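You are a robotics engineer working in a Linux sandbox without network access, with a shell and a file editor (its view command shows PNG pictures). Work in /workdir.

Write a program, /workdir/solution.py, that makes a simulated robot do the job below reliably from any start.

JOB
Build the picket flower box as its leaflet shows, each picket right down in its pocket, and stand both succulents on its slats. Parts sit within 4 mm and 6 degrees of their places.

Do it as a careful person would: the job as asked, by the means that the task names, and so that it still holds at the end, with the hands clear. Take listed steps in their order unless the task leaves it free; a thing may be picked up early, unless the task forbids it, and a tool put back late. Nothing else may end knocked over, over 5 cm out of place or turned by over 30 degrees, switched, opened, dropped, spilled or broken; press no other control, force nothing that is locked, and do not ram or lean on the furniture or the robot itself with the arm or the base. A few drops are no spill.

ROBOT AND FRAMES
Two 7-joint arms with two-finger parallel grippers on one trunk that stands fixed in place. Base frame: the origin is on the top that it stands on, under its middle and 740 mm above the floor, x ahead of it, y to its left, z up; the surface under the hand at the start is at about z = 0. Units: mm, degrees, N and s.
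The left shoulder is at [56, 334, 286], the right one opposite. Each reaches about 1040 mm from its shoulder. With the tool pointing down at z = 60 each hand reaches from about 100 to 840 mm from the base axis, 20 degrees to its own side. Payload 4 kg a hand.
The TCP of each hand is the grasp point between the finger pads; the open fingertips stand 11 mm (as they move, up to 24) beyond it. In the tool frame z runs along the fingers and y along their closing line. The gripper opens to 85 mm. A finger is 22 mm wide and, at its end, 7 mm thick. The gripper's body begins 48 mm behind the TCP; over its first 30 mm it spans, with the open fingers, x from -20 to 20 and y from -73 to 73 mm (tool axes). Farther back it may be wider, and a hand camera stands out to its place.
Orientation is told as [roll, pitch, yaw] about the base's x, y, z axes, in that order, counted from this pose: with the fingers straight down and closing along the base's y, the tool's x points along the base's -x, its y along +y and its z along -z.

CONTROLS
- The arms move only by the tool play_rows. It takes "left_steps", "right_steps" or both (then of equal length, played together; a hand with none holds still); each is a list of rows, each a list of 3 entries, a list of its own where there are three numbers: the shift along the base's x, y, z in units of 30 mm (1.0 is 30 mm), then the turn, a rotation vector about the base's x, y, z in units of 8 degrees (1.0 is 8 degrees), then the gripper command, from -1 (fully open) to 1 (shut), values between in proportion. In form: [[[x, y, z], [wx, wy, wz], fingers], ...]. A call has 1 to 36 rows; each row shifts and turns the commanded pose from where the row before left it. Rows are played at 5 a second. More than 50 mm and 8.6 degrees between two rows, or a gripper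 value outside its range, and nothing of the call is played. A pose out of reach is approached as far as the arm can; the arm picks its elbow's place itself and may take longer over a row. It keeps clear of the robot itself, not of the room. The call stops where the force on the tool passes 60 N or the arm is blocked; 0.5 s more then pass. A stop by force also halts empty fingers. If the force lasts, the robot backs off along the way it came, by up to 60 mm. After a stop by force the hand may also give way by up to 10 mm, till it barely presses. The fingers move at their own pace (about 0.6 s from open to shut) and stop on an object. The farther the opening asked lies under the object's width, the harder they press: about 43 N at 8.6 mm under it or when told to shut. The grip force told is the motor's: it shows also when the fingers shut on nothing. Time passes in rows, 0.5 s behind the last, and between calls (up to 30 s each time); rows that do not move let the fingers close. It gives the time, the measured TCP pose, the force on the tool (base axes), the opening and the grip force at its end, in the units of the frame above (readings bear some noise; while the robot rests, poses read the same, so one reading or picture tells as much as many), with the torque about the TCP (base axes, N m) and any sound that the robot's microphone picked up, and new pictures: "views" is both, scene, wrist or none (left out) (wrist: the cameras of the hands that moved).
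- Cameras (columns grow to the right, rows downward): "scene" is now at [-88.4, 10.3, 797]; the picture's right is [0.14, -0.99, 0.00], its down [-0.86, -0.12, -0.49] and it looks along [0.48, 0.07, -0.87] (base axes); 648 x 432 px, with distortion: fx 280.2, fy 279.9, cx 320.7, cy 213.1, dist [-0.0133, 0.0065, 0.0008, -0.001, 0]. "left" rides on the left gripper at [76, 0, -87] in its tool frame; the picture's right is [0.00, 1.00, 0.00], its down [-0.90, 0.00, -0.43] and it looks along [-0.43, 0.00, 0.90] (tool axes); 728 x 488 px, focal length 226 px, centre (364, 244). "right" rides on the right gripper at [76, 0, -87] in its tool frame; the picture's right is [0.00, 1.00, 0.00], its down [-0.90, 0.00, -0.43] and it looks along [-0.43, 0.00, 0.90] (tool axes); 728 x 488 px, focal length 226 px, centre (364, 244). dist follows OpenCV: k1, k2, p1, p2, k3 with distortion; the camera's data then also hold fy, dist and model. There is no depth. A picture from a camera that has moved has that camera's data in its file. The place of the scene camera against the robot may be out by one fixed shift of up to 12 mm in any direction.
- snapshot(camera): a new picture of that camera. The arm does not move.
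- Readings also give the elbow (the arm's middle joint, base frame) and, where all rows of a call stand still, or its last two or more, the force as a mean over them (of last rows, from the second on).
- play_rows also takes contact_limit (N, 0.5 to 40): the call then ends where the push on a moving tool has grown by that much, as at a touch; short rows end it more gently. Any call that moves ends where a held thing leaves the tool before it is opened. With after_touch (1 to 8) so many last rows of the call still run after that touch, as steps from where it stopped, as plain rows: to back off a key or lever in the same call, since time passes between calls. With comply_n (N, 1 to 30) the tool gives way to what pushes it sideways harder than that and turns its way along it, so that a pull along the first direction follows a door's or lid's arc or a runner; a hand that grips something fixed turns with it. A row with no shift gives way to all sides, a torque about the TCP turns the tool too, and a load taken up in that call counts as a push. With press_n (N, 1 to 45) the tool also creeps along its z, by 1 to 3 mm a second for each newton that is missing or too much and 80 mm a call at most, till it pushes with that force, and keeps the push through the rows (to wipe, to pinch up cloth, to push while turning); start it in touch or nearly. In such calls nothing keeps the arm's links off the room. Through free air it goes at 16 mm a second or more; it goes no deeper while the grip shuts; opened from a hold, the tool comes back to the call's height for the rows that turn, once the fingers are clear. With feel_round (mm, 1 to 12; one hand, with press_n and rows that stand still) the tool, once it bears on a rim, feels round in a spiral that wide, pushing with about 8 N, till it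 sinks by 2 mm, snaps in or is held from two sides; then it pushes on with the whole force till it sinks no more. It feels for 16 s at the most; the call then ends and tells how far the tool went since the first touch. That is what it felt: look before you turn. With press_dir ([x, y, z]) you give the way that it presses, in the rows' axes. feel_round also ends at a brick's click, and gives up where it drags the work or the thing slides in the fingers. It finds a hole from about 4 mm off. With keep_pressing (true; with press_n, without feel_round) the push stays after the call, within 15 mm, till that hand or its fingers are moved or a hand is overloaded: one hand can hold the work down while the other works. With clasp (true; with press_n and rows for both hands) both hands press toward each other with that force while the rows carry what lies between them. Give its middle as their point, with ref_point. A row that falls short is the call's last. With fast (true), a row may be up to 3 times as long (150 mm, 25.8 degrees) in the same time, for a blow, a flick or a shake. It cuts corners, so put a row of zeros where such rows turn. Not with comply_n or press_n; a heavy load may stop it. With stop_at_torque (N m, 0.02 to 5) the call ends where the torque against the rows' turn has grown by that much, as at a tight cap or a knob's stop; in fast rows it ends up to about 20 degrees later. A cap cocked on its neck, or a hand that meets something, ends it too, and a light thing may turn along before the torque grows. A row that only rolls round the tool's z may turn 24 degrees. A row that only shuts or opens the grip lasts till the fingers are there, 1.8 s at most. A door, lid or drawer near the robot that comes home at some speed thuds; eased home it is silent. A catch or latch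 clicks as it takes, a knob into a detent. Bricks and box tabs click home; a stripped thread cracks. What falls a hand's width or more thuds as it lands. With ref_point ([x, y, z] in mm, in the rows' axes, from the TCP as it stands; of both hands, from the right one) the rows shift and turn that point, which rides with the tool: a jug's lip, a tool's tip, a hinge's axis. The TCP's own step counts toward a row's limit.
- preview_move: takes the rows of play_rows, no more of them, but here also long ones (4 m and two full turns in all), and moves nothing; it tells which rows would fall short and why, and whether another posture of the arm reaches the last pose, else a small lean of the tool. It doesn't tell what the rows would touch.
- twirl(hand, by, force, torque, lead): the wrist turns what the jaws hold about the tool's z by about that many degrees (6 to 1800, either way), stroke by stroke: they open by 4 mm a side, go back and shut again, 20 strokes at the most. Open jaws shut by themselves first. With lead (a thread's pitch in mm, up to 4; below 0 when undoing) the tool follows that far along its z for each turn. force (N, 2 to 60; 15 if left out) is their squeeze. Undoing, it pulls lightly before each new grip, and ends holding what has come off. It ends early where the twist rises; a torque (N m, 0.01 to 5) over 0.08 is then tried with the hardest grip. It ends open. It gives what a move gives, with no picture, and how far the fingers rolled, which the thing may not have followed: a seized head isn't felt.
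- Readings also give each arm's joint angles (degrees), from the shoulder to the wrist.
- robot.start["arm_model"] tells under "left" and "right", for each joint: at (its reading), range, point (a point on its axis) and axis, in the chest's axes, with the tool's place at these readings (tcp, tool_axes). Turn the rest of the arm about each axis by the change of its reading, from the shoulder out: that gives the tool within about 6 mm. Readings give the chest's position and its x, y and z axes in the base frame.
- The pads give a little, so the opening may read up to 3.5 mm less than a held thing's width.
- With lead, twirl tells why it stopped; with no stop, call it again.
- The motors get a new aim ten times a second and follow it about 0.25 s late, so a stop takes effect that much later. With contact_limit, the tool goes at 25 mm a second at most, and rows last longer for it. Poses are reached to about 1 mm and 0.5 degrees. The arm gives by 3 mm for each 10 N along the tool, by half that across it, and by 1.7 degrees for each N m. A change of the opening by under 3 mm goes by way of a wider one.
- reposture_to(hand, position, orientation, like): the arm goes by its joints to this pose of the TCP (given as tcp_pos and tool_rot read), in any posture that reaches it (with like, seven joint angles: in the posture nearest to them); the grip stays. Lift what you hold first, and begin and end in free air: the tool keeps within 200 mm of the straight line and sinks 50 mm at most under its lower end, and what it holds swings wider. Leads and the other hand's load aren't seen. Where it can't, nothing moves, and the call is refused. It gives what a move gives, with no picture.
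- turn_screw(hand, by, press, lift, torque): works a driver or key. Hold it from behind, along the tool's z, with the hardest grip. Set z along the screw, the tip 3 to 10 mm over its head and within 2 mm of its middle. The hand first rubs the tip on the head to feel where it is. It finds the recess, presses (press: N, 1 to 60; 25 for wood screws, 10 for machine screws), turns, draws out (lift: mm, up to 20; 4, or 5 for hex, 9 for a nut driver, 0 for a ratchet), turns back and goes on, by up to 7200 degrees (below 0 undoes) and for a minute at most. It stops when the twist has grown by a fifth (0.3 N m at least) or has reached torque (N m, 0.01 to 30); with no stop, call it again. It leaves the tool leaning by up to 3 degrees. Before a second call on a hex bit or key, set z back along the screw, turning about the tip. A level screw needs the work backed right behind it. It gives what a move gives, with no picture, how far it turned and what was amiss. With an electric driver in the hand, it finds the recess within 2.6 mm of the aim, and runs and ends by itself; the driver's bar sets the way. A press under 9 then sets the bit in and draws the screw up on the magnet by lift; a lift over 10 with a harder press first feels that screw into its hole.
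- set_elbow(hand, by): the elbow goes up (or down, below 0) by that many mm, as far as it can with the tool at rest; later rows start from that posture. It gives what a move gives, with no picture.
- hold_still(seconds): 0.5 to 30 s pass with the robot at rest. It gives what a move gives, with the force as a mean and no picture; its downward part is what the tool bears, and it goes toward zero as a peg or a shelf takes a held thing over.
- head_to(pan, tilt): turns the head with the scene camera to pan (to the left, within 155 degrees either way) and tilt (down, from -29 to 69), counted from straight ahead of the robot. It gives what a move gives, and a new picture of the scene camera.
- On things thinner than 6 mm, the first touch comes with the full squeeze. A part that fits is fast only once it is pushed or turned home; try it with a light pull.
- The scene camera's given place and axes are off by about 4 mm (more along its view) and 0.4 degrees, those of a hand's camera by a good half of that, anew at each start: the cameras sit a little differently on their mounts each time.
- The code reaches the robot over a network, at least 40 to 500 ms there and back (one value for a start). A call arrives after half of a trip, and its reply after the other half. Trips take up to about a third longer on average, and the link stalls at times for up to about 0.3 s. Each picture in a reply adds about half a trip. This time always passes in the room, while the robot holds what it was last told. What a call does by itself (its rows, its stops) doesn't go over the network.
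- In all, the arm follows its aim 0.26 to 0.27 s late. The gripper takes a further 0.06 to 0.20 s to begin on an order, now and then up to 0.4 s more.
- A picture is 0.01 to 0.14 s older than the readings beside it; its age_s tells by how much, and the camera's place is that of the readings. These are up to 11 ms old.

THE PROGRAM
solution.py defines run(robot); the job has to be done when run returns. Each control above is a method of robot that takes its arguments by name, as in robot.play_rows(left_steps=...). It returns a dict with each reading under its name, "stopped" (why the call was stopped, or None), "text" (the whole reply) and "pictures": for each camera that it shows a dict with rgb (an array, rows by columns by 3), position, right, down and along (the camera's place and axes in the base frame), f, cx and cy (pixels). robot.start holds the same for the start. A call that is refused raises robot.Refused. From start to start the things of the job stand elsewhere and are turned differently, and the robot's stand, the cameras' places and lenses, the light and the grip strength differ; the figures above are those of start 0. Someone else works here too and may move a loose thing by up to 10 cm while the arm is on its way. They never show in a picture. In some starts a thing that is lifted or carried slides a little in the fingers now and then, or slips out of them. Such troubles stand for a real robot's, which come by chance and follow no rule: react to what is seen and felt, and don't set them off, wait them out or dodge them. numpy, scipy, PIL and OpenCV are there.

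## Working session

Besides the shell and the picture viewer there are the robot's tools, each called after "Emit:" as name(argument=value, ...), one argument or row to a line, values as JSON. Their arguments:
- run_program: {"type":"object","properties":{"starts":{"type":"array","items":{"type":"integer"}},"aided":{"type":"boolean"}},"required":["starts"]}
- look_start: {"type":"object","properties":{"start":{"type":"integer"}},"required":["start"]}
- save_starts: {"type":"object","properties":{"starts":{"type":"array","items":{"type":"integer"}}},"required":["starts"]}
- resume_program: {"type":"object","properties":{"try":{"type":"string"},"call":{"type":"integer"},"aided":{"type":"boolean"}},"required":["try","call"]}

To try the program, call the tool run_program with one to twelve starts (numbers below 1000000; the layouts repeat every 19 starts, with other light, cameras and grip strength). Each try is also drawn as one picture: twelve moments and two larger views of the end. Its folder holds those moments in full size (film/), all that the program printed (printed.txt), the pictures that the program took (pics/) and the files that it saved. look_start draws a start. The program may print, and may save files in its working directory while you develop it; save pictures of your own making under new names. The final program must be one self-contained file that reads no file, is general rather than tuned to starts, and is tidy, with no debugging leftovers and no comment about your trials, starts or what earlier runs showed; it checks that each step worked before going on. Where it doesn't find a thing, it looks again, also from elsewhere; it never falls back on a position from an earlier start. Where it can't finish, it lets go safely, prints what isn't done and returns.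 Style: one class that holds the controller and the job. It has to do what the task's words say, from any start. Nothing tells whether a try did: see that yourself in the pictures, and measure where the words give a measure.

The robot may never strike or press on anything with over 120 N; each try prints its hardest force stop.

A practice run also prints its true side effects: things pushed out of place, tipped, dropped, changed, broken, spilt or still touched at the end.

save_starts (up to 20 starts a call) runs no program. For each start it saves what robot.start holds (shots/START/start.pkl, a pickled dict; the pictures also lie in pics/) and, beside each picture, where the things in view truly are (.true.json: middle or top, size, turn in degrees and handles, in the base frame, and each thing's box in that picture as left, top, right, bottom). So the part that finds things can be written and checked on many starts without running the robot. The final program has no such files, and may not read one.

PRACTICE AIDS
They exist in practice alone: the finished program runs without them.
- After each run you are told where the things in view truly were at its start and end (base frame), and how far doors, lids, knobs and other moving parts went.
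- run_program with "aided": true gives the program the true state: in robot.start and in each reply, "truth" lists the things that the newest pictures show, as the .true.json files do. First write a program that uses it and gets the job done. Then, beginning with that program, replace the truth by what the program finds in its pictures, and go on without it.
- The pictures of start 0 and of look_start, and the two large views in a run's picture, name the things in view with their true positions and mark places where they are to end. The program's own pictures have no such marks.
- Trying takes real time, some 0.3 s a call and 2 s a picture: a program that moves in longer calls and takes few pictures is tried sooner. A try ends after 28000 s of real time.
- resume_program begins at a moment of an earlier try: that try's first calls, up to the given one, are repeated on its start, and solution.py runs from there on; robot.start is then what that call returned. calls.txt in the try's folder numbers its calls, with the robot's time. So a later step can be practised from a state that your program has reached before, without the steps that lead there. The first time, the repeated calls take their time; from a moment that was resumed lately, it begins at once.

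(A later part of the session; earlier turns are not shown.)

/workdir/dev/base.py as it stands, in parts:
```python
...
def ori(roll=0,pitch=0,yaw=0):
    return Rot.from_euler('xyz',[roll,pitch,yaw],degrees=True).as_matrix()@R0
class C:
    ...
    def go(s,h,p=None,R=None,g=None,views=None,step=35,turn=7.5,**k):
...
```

View /tmp/a.png

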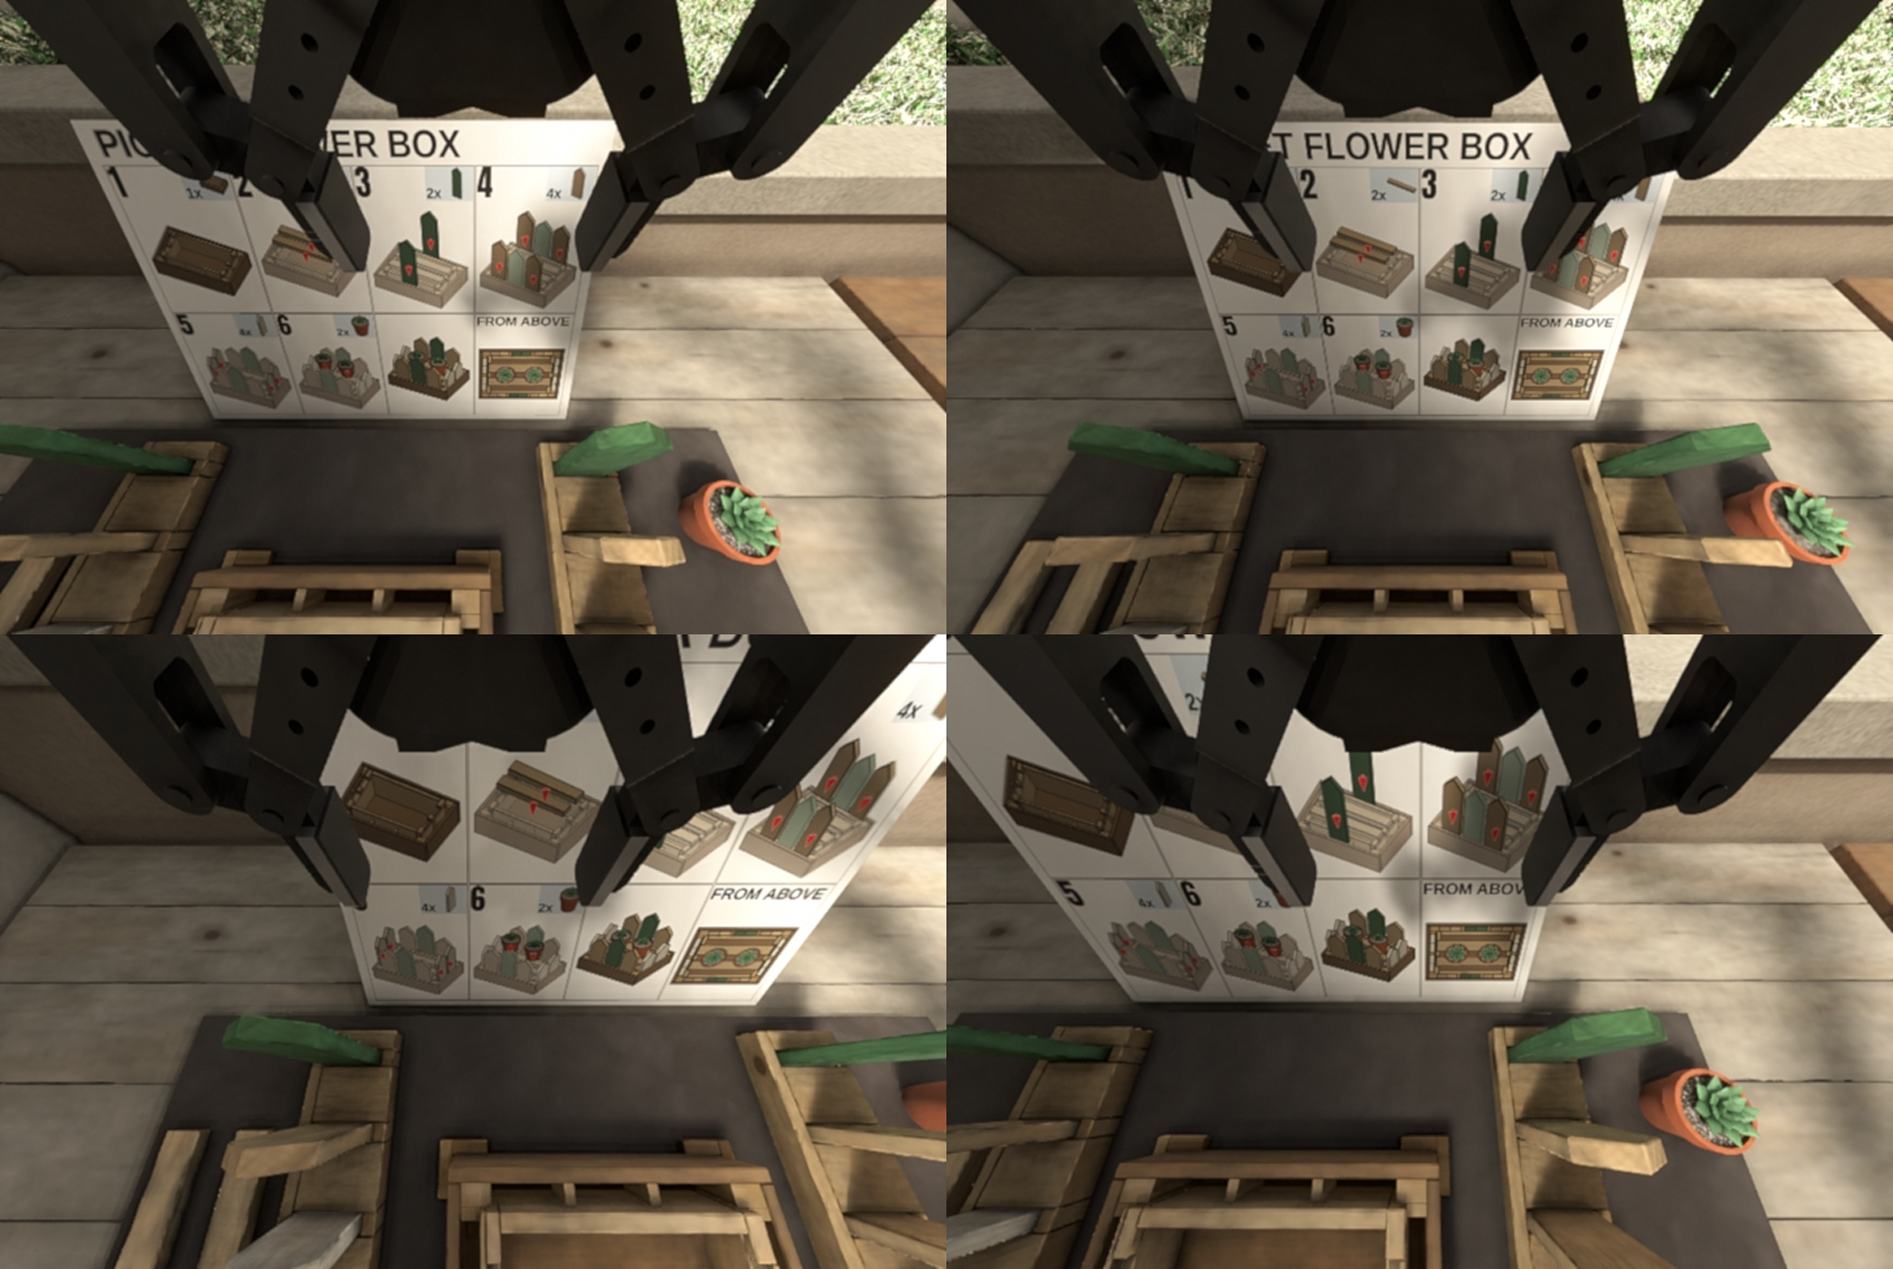

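View /tmp/b.png

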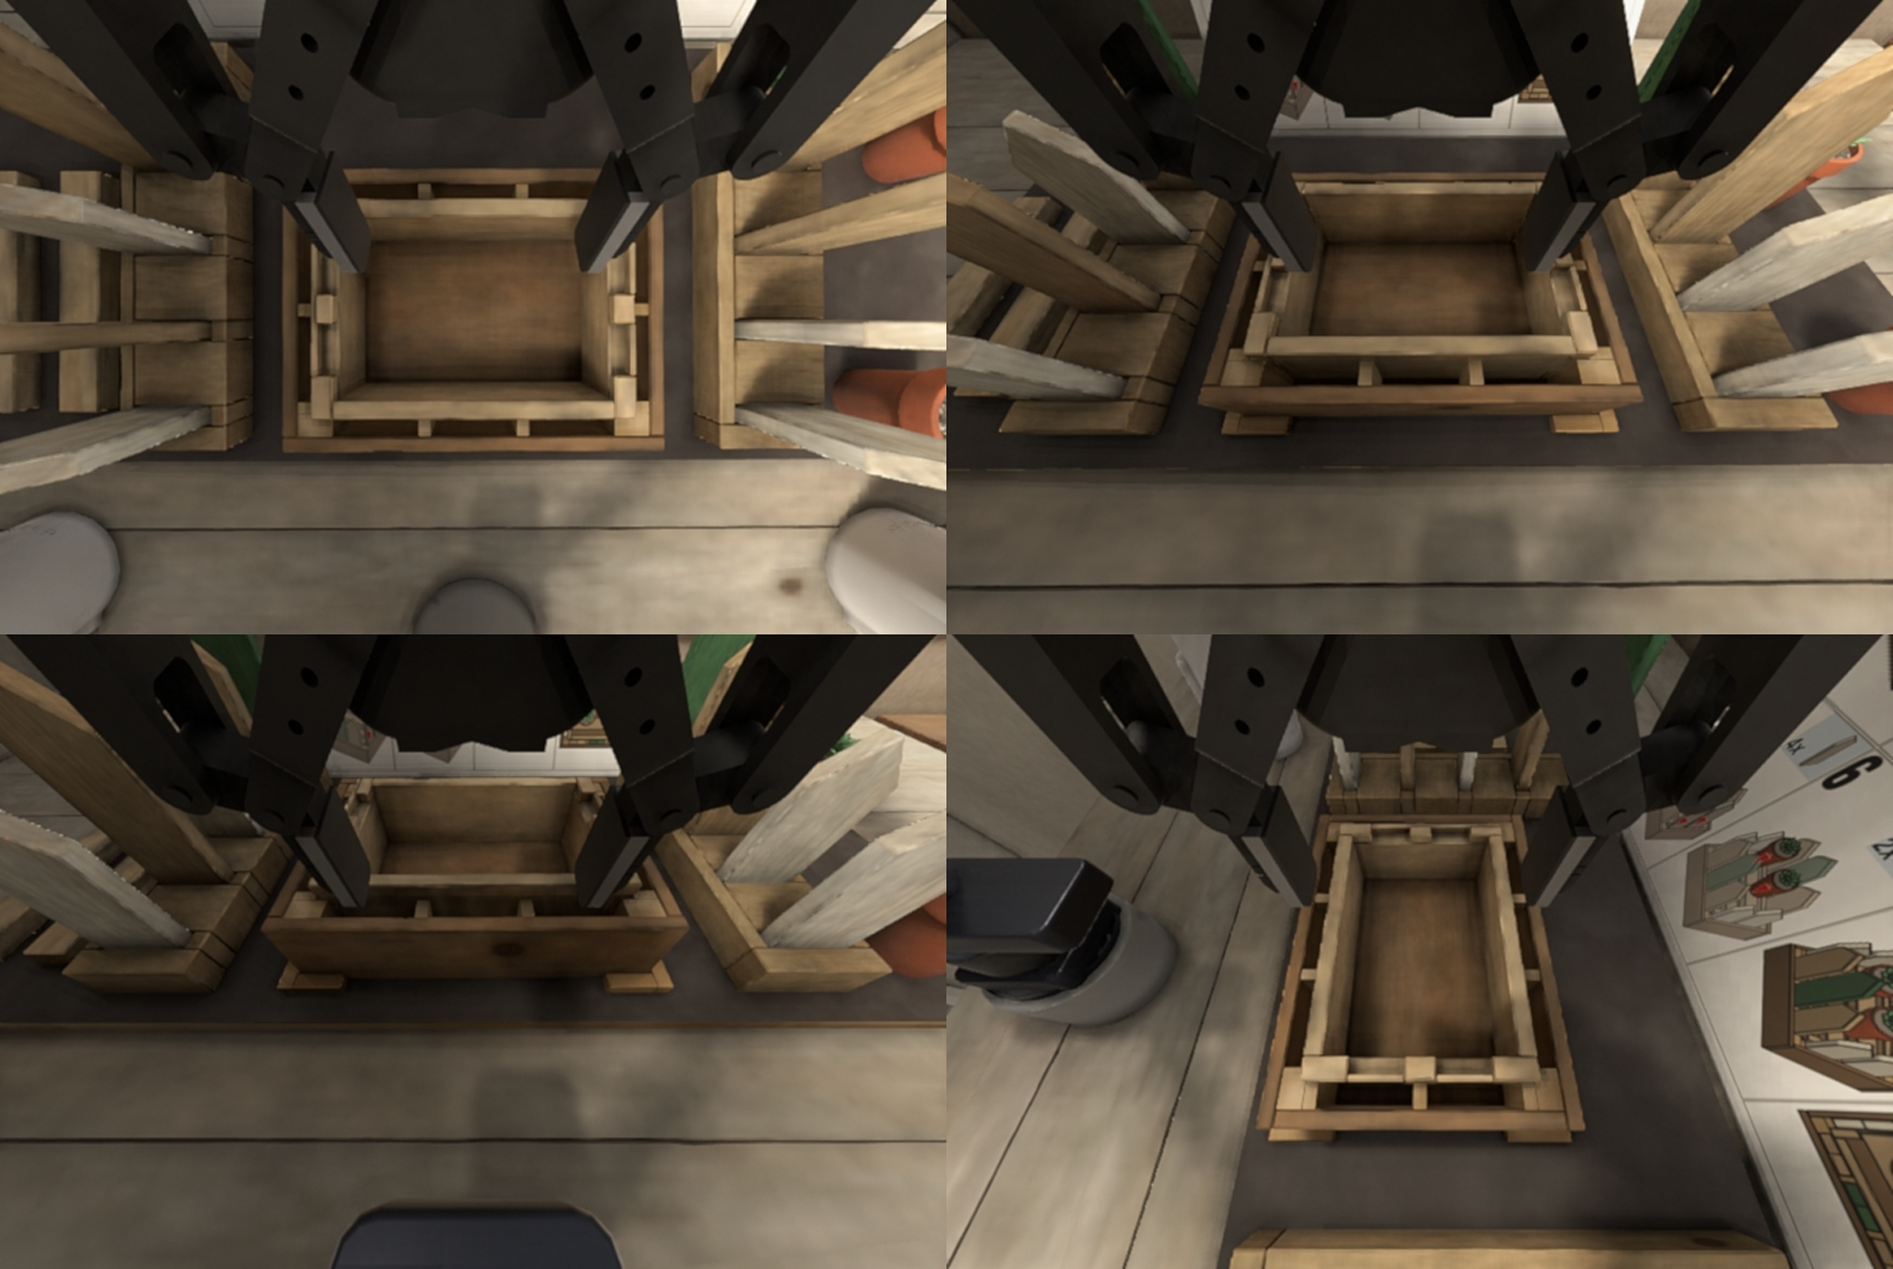

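View /workdir/runs/002_start8/film.png

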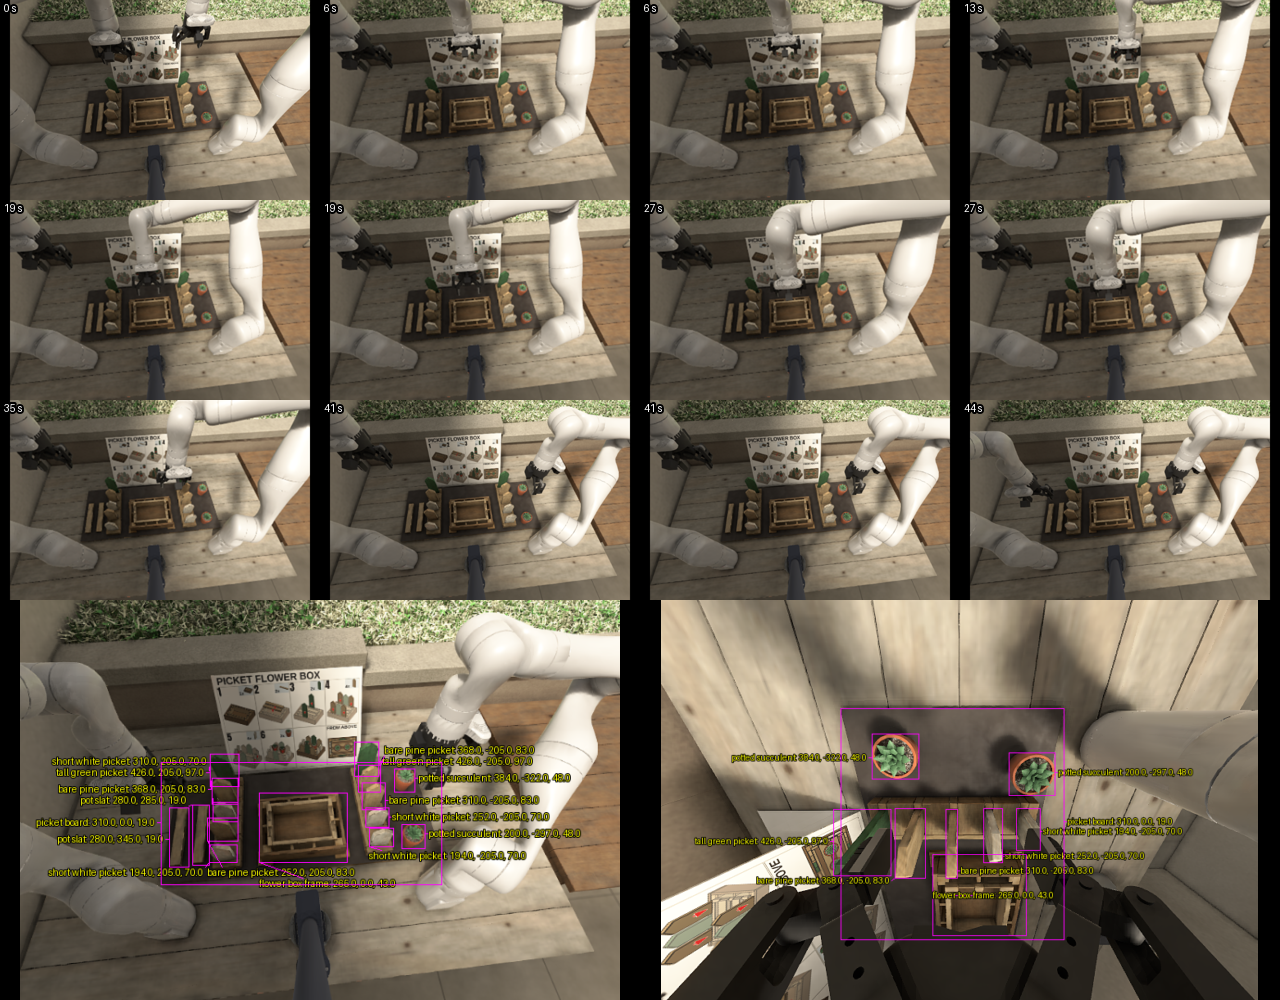

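```bash
cd /workdir; cat dev/base.py > solution.py; cat >> solution.py <<'EOF'
def run(robot):
    c=C(robot)
    log=[]
    def shot(h,p,R,tag,g=None,cam=None):
        c.go(h,p,R,g)
        robot.hold_still(seconds=0.6)
        st=robot.snapshot(camera=cam or h)
        log.append((tag,{k:v for k,v in st.items()}))
    c.go('left',[330,330,380])
    c.go('right',[450,-80,300])
    # leaflet of start 18: centre 643,76
    shot('right',[520,-85,160],ori(0,-15,0),'leaf')
    shot('right',[525,-85,130],ori(0,-20,0),'leaf')
    shot('right',[530,-70,130],ori(0,-20,0),'leaf')
    shot('right',[525,20,130],ori(0,-20,0),'leaf')
    c.go('right',[450,0,260],ori(0,0,0))
    for (x,y,z,pt,yw) in [(340,0,130,25,0),(290,0,115,25,0),(400,0,115,25,0),(340,50,125,25,0),(340,-50,125,25,0),(280,0,125,0,0),(350,0,125,0,0),(330,0,250,10,0),(315,0,250,0,-90),(315,0,130,0,-90),(315,-50,130,0,-90),(315,0,250,0,-90),(315,0,250,0,0),(315,0,250,0,60),(315,0,140,0,60)]:
        shot('right',[x,y,z],ori(0,pt,yw),'frame')
    c.go('right',[330,0,300],ori(0,0,0))
    c.go('right',[380,-60,330],ori(0,0,0))
    # gripper of the right hand seen by the left camera
    c.go('left',[380,300,380],ori(0,0,0))
    shot('left',[380,190,380],ori(-50,0,0),'grip')
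    for g in (0.3,0.72):
        c.go('right',g=g)
        shot('left',None,None,'grip')
    for yw in (-45,-90,-135):
        c.go('right',R=ori(0,0,yw),g=0.3)
        shot('left',None,None,'grip')
    for g in (-1,-0.4,0.72):
        c.go('right',R=ori(0,0,-90),g=g)
        shot('left',None,None,'grip')
    pickle.dump(log,open('log.pkl','wb'))
EOF
```

```text
(no output)
```

Emit:
run_program(
  starts=[18],
  aided=true,
)

```text
start 18: the program ran to its end; ended at 129 s after 98 calls; force stops 0; side effects: none; picture: runs/003_start18/film.png
truly, at the start (base frame, mm): pot slat middle [330.0, 345.0, 19.0], turned 0.0 degrees; potted succulent middle [146.0, -369.0, 26.0], turned -136.0 degrees; pot slat middle [330.0, 285.0, 19.0], turned 0.0 degrees; potted succulent middle [401.0, -286.0, 48.0], turned -25.0 degrees; tall green picket middle [476.0, 205.0, 97.0], turned -90.0 degrees; tall green picket middle [476.0, -205.0, 97.0], turned -90.0 degrees; bare pine picket middle [418.0, 205.0, 83.0], turned -90.0 degrees; bare pine picket middle [418.0, -205.0, 83.0], turned -90.0 degrees; bare pine picket middle [302.0, 205.0, 83.0], turned -90.0 degrees; bare pine picket middle [360.0, -205.0, 83.0], turned -90.0 degrees; short white picket middle [244.0, 205.0, 70.0], turned -90.0 degrees; short white picket middle [360.0, 205.0, 70.0], turned -90.0 degrees; short white picket middle [244.0, -205.0, 70.0], turned -90.0 degrees; short white picket middle [302.0, -205.0, 70.0], turned -90.0 degrees; flower box leaflet middle [643.0, 76.0, 133.0], turned -87.0 degrees; flower box frame middle [315.0, 0.0, 43.0], turned -90.0 degrees
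truly, at the end (base frame, mm): pot slat middle [330.0, 345.0, 19.0], turned 0.0 degrees; potted succulent middle [146.0, -369.0, 26.0], turned -136.0 degrees; pot slat middle [330.0, 285.0, 19.0], turned 0.0 degrees; potted succulent middle [401.0, -286.0, 48.0], turned -25.0 degrees; tall green picket middle [476.0, 205.0, 97.0], turned -90.0 degrees; tall green picket middle [476.0, -205.0, 97.0], turned -90.0 degrees; bare pine picket middle [418.0, 205.0, 83.0], turned -90.0 degrees; bare pine picket middle [418.0, -205.0, 83.0], turned -90.0 degrees; bare pine picket middle [302.0, 205.0, 83.0], turned -90.0 degrees; bare pine picket middle [360.0, -205.0, 83.0], turned -90.0 degrees; short white picket middle [244.0, 205.0, 70.0], turned -90.0 degrees; short white picket middle [360.0, 205.0, 70.0], turned -90.0 degrees; short white picket middle [244.0, -205.0, 70.0], turned -90.0 degrees; short white picket middle [302.0, -205.0, 70.0], turned -90.0 degrees; flower box frame middle [315.0, 0.0, 43.0], turned -90.0 degrees; picket board middle [360.0, 0.0, 19.0], turned -90.0 degrees
stop None [-3.3, 29.6, -71.0, 83.2, 27.8, 86.5, 113.5] t 93.3
left to [381.6 208.9 379.3] -> [381.5, 209.0, 379.2] [-40.7, 0.0, -0.1] F [0.5, 0.0, 0.2] gap 85.1 stop None [-69.2, 48.7, -110.7, 101.3, 14.7, 70.0, 140.5] t 94.3
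right to [380. -60. 330.] -> [380.2, -59.5, 330.1] [0.2, 0.0, 0.3] F [0.0, -0.5, 0.2] gap 12.1 stop None [-3.3, 29.6, -71.0, 83.2, 27.8, 86.5, 113.5] t 97.4
left to [381.6 208.9 379.3] -> [381.5, 209.0, 379.2] [-40.7, 0.0, -0.1] F [-1.1, -0.3, 0.9] gap 85.1 stop None [-69.2, 48.7, -110.7, 101.3, 14.7, 70.0, 140.5] t 98.4
right to [380. -60. 330.] -> [380.0, -59.9, 329.8] [0.0, -0.1, -44.9] F [0.2, 0.0, 0.3] gap 30.0 stop None [1.9, 24.2, -57.9, 83.4, 20.6, 83.6, 75.3] t 102.5
left to [381.6 208.9 379.3] -> [381.5, 209.0, 379.2] [-40.7, 0.0, -0.1] F [0.6, 0.5, 0.3] gap 85.1 stop None [-69.2, 48.7, -110.7, 101.3, 14.7, 70.0, 140.5] t 103.5
right to [380. -60. 330.] -> [379.3, -59.4, 329.8] [0.2, 0.1, -89.6] F [0.3, 0.1, -0.4] gap 30.0 stop None [8.0, 20.5, -46.2, 83.8, 14.9, 81.8, 35.9] t 107.4
left to [381.6 208.9 379.3] -> [381.5, 209.0, 379.2] [-40.7, 0.0, -0.1] F [0.3, 0.5, -0.2] gap 85.1 stop None [-69.2, 48.7, -110.7, 101.3, 14.7, 70.0, 140.5] t 108.4
right to [380. -60. 330.] -> [379.7, -58.6, 329.8] [0.1, 0.1, -135.0] F [-0.1, -0.2, -0.1] gap 30.0 stop None [14.8, 18.4, -35.6, 83.8, 10.9, 81.1, -5.6] t 112.6
left to [381.6 208.9 379.3] -> [381.5, 209.0, 379.2] [-40.7, 0.0, -0.1] F [-0.1, -0.2, -1.0] gap 85.1 stop None [-69.2, 48.7, -110.7, 101.3, 14.7, 70.0, 140.5] t 113.6
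right to [380. -60. 330.] -> [380.0, -59.4, 330.1] [0.4, 0.1, -89.7] F [0.0, 1.0, -0.5] gap 85.2 stop None [7.6, 20.6, -46.9, 83.8, 15.3, 81.7, 35.5] t 117.7
left to [381.6 208.9 379.3] -> [381.5, 209.0, 379.2] [-40.7, 0.0, -0.1] F [0.2, 0.0, 0.8] gap 85.1 stop None [-69.2, 48.7, -110.7, 101.3, 14.7, 70.0, 140.5] t 118.7
right to [380. -60. 330.] -> [379.9, -59.3, 330.1] [0.4, 0.2, -89.8] F [0.5, -0.1, 0.9] gap 59.0 stop None [7.6, 20.6, -46.9, 83.8, 15.2, 81.7, 35.4] t 121.8
left to [381.6 208.9 379.3] -> [381.5, 209.0, 379.2] [-40.7, 0.0, -0.1] F [-0.1, -0.1, 0.3] gap 85.1 stop None [-69.2, 48.7, -110.7, 101.3, 14.7, 70.0, 140.5] t 122.8
right to [380. -60. 330.] -> [379.9, -59.3, 330.0] [0.4, 0.2, -89.8] F [-0.8, -1.0, 0.1] gap 11.8 stop None [7.6, 20.6, -46.9, 83.8, 15.2, 81.7, 35.4] t 126.3
left to [381.6 208.9 379.3] -> [381.5, 209.0, 379.2] [-40.7, 0.0, -0.1] F [-0.8, 1.2, -0.1] gap 85.1 stop None [-69.2, 48.7, -110.7, 101.3, 14.7, 70.0, 140.5] t 127.3
```

```bash
cd /workdir; ls runs/003_start18; grep -v "^left to \[381" runs/003_start18/printed.txt | cut -c1-260; python3 -c "
import cv2,numpy as np,pickle
L=pickle.load(open('runs/003_start18/log.pkl','rb'))
print(len(L), L[0][1].keys())
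a=[cv2.rotate(cv2.cvtColor(s['pictures']['right']['rgb'],cv2.COLOR_RGB2BGR),cv2.ROTATE_180) for t,s in L if t=='leaf']
cv2.imwrite('/tmp/a.png',cv2.resize(np.vstack([np.hstack(a[:2]),np.hstack(a[2:])]),None,fx=1.2,fy=1.2,interpolation=cv2.INTER_CUBIC))
"
```

```text
calls.txt
film
film.png
log.pkl
pics
printed.txt
solution.py
left to [330. 330. 380.] -> [331.2, 330.0, 380.5] [-0.1, 0.0, 0.0] F [0.7, 0.3, 0.0] gap 85.1 stop None [31.6, -7.6, 27.3, 99.2, 3.4, 87.5, 175.3] t 3.7
right to [450. -80. 300.] -> [450.3, -80.4, 300.8] [-0.2, 0.0, 0.0] F [-0.2, 0.6, -0.1] gap 85.4 stop None [-3.7, 35.7, -65.9, 78.8, 32.3, 85.8, 119.8] t 6.1
right to [520. -85. 160.] -> [520.0, -85.1, 160.0] [0.1, -14.9, 0.1] F [-0.4, -0.7, 0.0] gap 85.4 stop None [-0.8, 41.2, -54.6, 97.7, 54.1, 56.3, 105.5] t 7.9
right to [525. -85. 130.] -> [525.4, -84.7, 130.3] [0.0, -19.8, 0.1] F [-0.4, 0.5, -0.8] gap 85.4 stop None [2.7, 41.2, -49.1, 103.5, 63.0, 48.7, 95.7] t 10.8
right to [530. -70. 130.] -> [530.7, -70.8, 130.1] [0.0, -19.8, 0.1] F [-0.5, -0.4, -0.2] gap 85.4 stop None [4.6, 42.3, -48.8, 101.1, 62.7, 50.1, 95.8] t 13.7
right to [525.  20. 130.] -> [525.3, 19.4, 129.4] [0.1, -19.8, 0.1] F [0.2, 0.1, 0.6] gap 85.4 stop None [16.7, 47.6, -48.0, 90.0, 62.1, 57.3, 92.6] t 17.7
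right to [450.   0. 260.] -> [449.9, -0.1, 260.7] [0.2, -0.3, 0.0] F [-0.1, -0.5, -0.6] gap 85.4 stop None [9.2, 42.5, -62.3, 74.6, 37.2, 83.7, 111.6] t 22.2
right to [340.   0. 130.] -> [340.4, 0.9, 130.6] [0.0, 25.1, 0.0] F [-0.7, -0.1, -0.1] gap 85.4 stop None [8.0, 57.9, -61.9, 84.5, 27.6, 76.9, 110.0] t 24.0
right to [290.   0. 115.] -> [289.6, -0.0, 115.0] [0.0, 25.0, 0.0] F [0.2, -1.4, -0.4] gap 85.4 stop None [8.8, 56.1, -62.1, 94.0, 27.4, 69.0, 104.9] t 27.1
right to [400.   0. 115.] -> [399.6, -0.1, 114.1] [0.1, 25.3, 0.0] F [0.3, 0.2, -0.7] gap 85.4 stop None [8.6, 62.4, -59.4, 74.0, 29.5, 82.4, 116.4] t 30.6
right to [340.  50. 125.] -> [339.0, 50.3, 124.6] [-0.1, 25.0, 0.0] F [0.1, -0.2, -0.4] gap 85.4 stop None [14.9, 60.7, -60.9, 77.4, 28.2, 78.6, 107.9] t 33.8
right to [340. -50. 125.] -> [339.5, -49.0, 125.1] [0.3, 25.0, 0.1] F [0.3, 0.2, 0.2] gap 85.4 stop None [0.8, 56.2, -63.0, 91.8, 28.3, 74.3, 112.1] t 37.1
right to [280.   0. 125.] -> [280.4, 1.1, 125.1] [-0.1, -0.2, -0.3] F [-0.7, 0.7, -0.1] gap 85.4 stop None [19.1, 38.8, -56.4, 109.9, 40.6, 53.9, 84.3] t 40.6
right to [350.   0. 125.] -> [350.7, 1.4, 125.0] [0.0, 0.2, -0.3] F [0.7, 0.3, -0.4] gap 85.4 stop None [14.2, 43.3, -55.6, 101.4, 41.3, 58.4, 94.0] t 43.7
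right to [330.   0. 250.] -> [330.2, 0.4, 250.5] [0.3, 9.8, 0.2] F [0.3, 0.9, -0.3] gap 85.4 stop None [8.0, 39.1, -66.3, 86.4, 26.4, 80.3, 104.9] t 47.1
right to [315.   0. 250.] -> [314.3, 0.3, 250.1] [0.1, -0.2, -89.9] F [0.2, 0.2, -0.7] gap 85.4 stop None [23.5, 23.0, -40.7, 94.8, 16.1, 68.3, 22.1] t 52.5
right to [315.   0. 130.] -> [314.5, 0.5, 129.8] [0.0, 0.0, -89.9] F [-0.1, 0.0, 0.2] gap 85.4 stop None [28.0, 32.3, -35.1, 106.3, 24.0, 49.0, 15.1] t 56.1
right to [315. -50. 130.] -> [313.6, -50.0, 130.7] [0.1, 0.1, -89.9] F [-0.7, -0.2, -0.2] gap 85.4 stop None [20.2, 28.5, -37.6, 113.6, 24.0, 45.6, 18.5] t 59.2
right to [315.   0. 250.] -> [315.0, -0.1, 249.7] [0.1, 0.0, -89.9] F [0.3, 0.5, -0.3] gap 85.4 stop None [22.5, 23.2, -41.9, 94.9, 16.5, 68.2, 21.8] t 62.7
right to [315.   0. 250.] -> [314.8, -0.0, 250.3] [0.0, 0.2, 0.3] F [0.5, 0.1, -0.8] gap 85.4 stop None [10.2, 32.3, -65.9, 94.3, 30.3, 73.7, 98.7] t 67.9
right to [315.   0. 250.] -> [314.6, 0.5, 250.4] [-0.1, 0.1, 60.3] F [0.3, -0.9, -0.5] gap 85.4 stop None [6.5, 41.4, -81.0, 94.2, 41.5, 81.0, 147.8] t 72.2
right to [315.   0. 140.] -> [314.5, 0.6, 140.6] [-0.1, 0.1, 60.1] F [-0.8, 0.2, 0.2] gap 85.4 stop None [10.0, 49.2, -72.9, 104.8, 51.5, 67.7, 139.6] t 75.8
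right to [330.   0. 300.] -> [330.1, 0.1, 301.3] [0.2, 0.0, 0.1] F [-0.2, 0.0, 1.1] gap 85.4 stop None [8.9, 30.5, -67.3, 86.2, 28.2, 81.8, 102.8] t 80.1
right to [380. -60. 330.] -> [380.2, -59.7, 330.6] [0.4, 0.1, 0.3] F [0.2, -0.6, -0.6] gap 85.4 stop None [-3.6, 29.6, -71.1, 83.2, 27.7, 86.4, 113.7] t 81.5
left to [380. 300. 380.] -> [380.0, 300.2, 379.5] [0.1, 0.2, 0.0] F [-0.6, 0.5, 1.1] gap 85.1 stop None [31.9, 0.5, 27.2, 92.7, -0.1, 87.0, 175.4] t 82.7
left to [380. 190. 380.] -> [381.6, 208.9, 379.3] [-40.7, 0.0, -0.1] F [-0.4, -0.1, -0.4] gap 85.1 stop stopped in row 7 (left hand): the arm was blocked (upper arm on something outside); the commanded pose is now the measured one [-69.2, 48.6, -110.7, 101.3, 
right to [380. -60. 330.] -> [380.2, -59.5, 330.1] [0.2, 0.0, 0.3] F [-0.7, 1.3, -0.4] gap 30.2 stop None [-3.3, 29.6, -71.0, 83.2, 27.8, 86.5, 113.5] t 93.3
right to [380. -60. 330.] -> [380.2, -59.5, 330.1] [0.2, 0.0, 0.3] F [0.0, -0.5, 0.2] gap 12.1 stop None [-3.3, 29.6, -71.0, 83.2, 27.8, 86.5, 113.5] t 97.4
right to [380. -60. 330.] -> [380.0, -59.9, 329.8] [0.0, -0.1, -44.9] F [0.2, 0.0, 0.3] gap 30.0 stop None [1.9, 24.2, -57.9, 83.4, 20.6, 83.6, 75.3] t 102.5
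right to [380. -60. 330.] -> [379.3, -59.4, 329.8] [0.2, 0.1, -89.6] F [0.3, 0.1, -0.4] gap 30.0 stop None [8.0, 20.5, -46.2, 83.8, 14.9, 81.8, 35.9] t 107.4
right to [380. -60. 330.] -> [379.7, -58.6, 329.8] [0.1, 0.1, -135.0] F [-0.1, -0.2, -0.1] gap 30.0 stop None [14.8, 18.4, -35.6, 83.8, 10.9, 81.1, -5.6] t 112.6
right to [380. -60. 330.] -> [380.0, -59.4, 330.1] [0.4, 0.1, -89.7] F [0.0, 1.0, -0.5] gap 85.2 stop None [7.6, 20.6, -46.9, 83.8, 15.3, 81.7, 35.5] t 117.7
right to [380. -60. 330.] -> [379.9, -59.3, 330.1] [0.4, 0.2, -89.8] F [0.5, -0.1, 0.9] gap 59.0 stop None [7.6, 20.6, -46.9, 83.8, 15.2, 81.7, 35.4] t 121.8
right to [380. -60. 330.] -> [379.9, -59.3, 330.0] [0.4, 0.2, -89.8] F [-0.8, -1.0, 0.1] gap 11.8 stop None [7.6, 20.6, -46.9, 83.8, 15.2, 81.7, 35.4] t 126.3
28 dict_keys(['stopped', 'text', 'taken', 'truth', 'pictures'])
```

View /tmp/a.png

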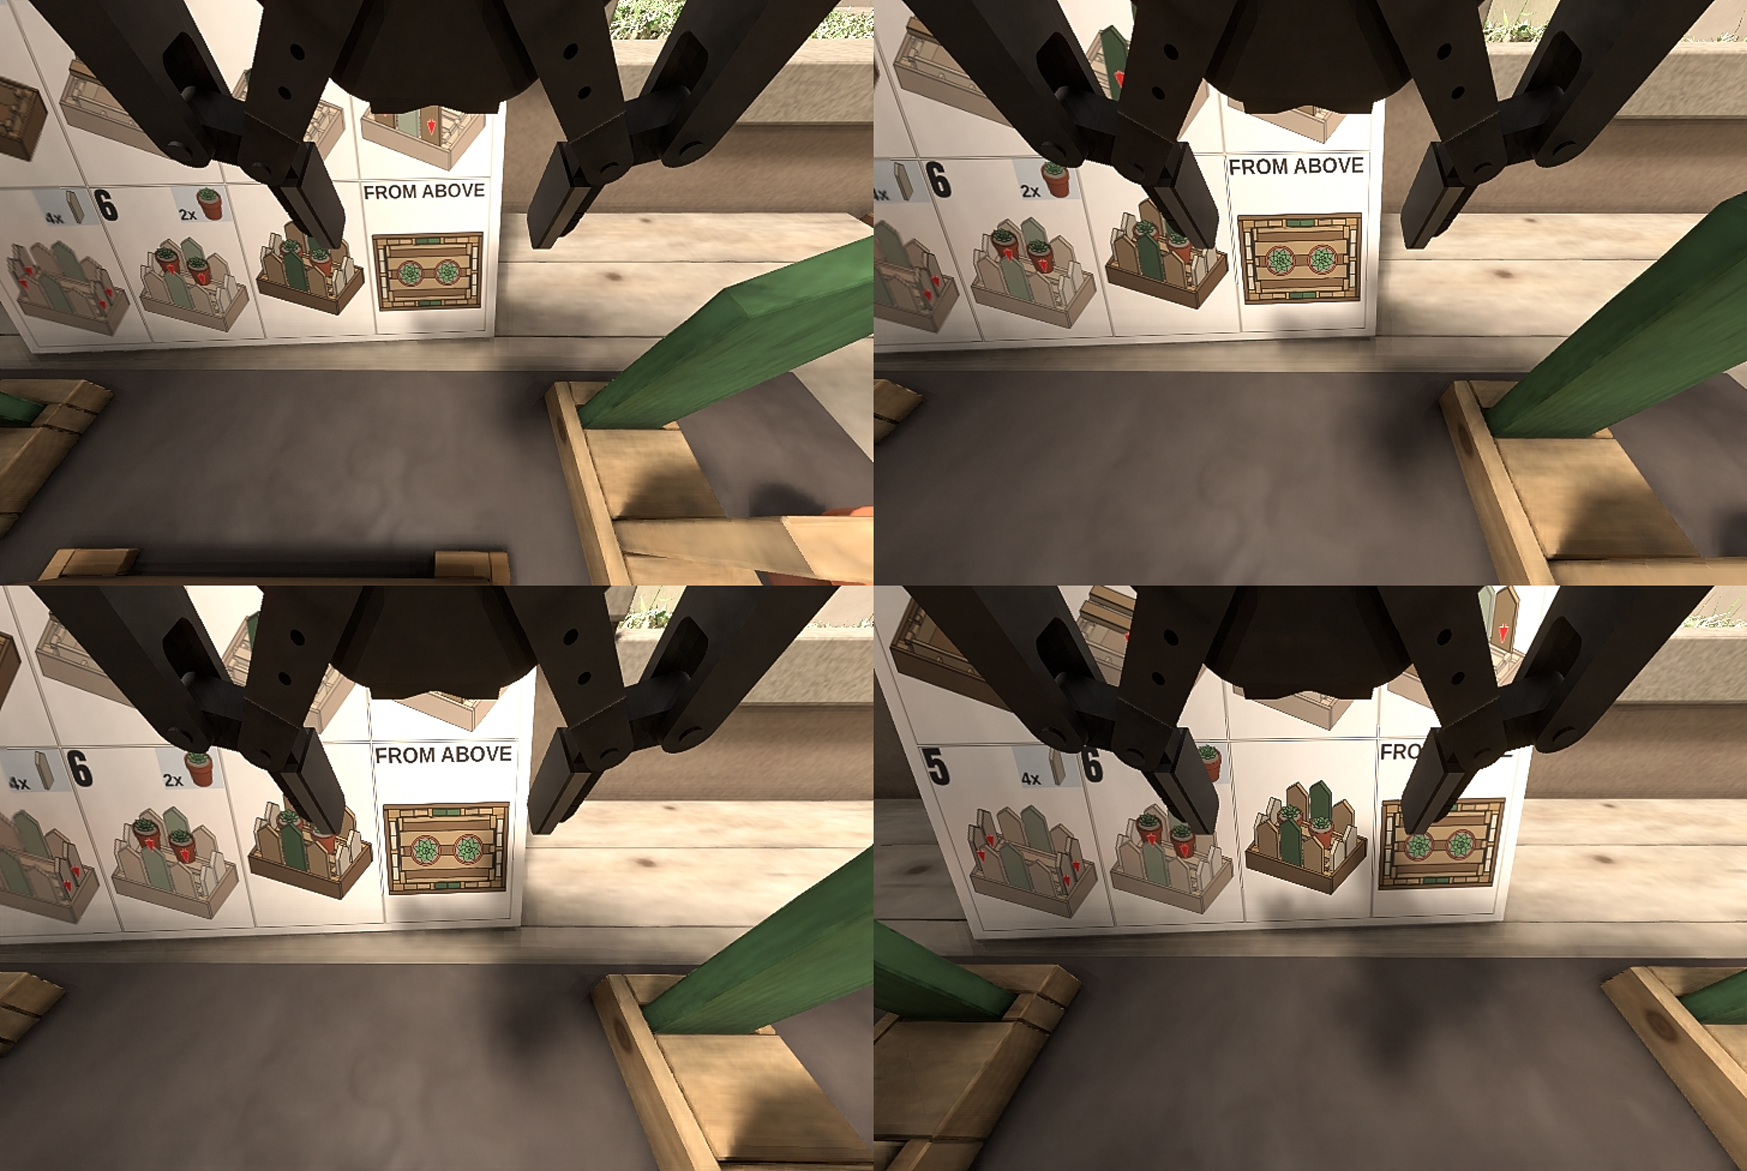

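```bash
cd /workdir; cat > dev/util.py <<'EOF'
import numpy as np, cv2, pickle, json
def load(path):
    j=json.load(open(path[:-4]+'.json')); p={k:(np.array(v,float) if isinstance(v,list) else v) for k,v in j.items()}
    p['rgb']=cv2.cvtColor(cv2.imread(path),cv2.COLOR_BGR2RGB); return p
def proj(p,X):
    d=np.asarray(X,float)-p['position']; z=d@p['along']; x=d@p['right']/z; y=d@p['down']/z
    if 'dist' in p:
        k1,k2,p1,p2,k3=p['dist']; r=x*x+y*y; f=1+k1*r+k2*r*r+k3*r**3
        x,y=x*f+2*p1*x*y+p2*(r+2*x*x), y*f+p1*(r+2*y*y)+2*p2*x*y
    return np.stack([p['f']*x+p['cx'],p.get('fy',p['f'])*y+p['cy']],-1)
def ortho(p,z,x0,x1,y0,y1,s):
    # image: up=+x, left=+y
    xs=np.arange(x1,x0,-1/s); ys=np.arange(y1,y0,-1/s)
    X=np.stack(list(np.meshgrid(xs,ys,indexing='ij'))+[np.full((len(xs),len(ys)),z)],-1)
    uv=proj(p,X).astype(np.float32)
    return cv2.remap(p['rgb'][...,::-1].copy(),uv[...,0],uv[...,1],cv2.INTER_CUBIC)
def grid(im,x1,y1,s,step=10,cx=0,cy=0):
    im=im.copy();H,W=im.shape[:2]
    for r in range(-100,100):
        v=int(round((x1-cx-r*step)*s))
        if 0<=v<H:
            cv2.line(im,(0,v),(12,v),(0,255,255),1); cv2.putText(im,str(r*step),(14,v+4),0,0.35,(0,255,255),1)
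        u=int(round((y1-cy-r*step)*s))
        if 0<=u<W:
            cv2.line(im,(u,0),(u,12),(0,255,255),1); cv2.putText(im,str(r*step),(u-10,24),0,0.35,(0,255,255),1)
    return im
EOF
python3 -c "
import sys; sys.path.insert(0,'dev')
from util import *
L=pickle.load(open('runs/003_start18/log.pkl','rb'))
print(L[0][1]['text'],L[0][1]['taken'])
im=cv2.rotate(L[2][1]['pictures']['right']['rgb'][...,::-1].copy(),cv2.ROTATE_180)
a=cv2.resize(im[165:270,305:440],None,fx=9,fy=9,interpolation=cv2.INTER_CUBIC)
cv2.imwrite('/tmp/a.png',a)
P=[s['pictures']['right'] for t,s in L if t=='frame']
o=[grid(ortho(P[i],62,315-95,315+95,-125,125,4),410,125,4,cx=315) for i in (0,1,3,9)]
cv2.imwrite('/tmp/b.png',np.vstack([np.hstack(o[:2]),np.hstack(o[2:])]))
"
```

```text
taken 
```

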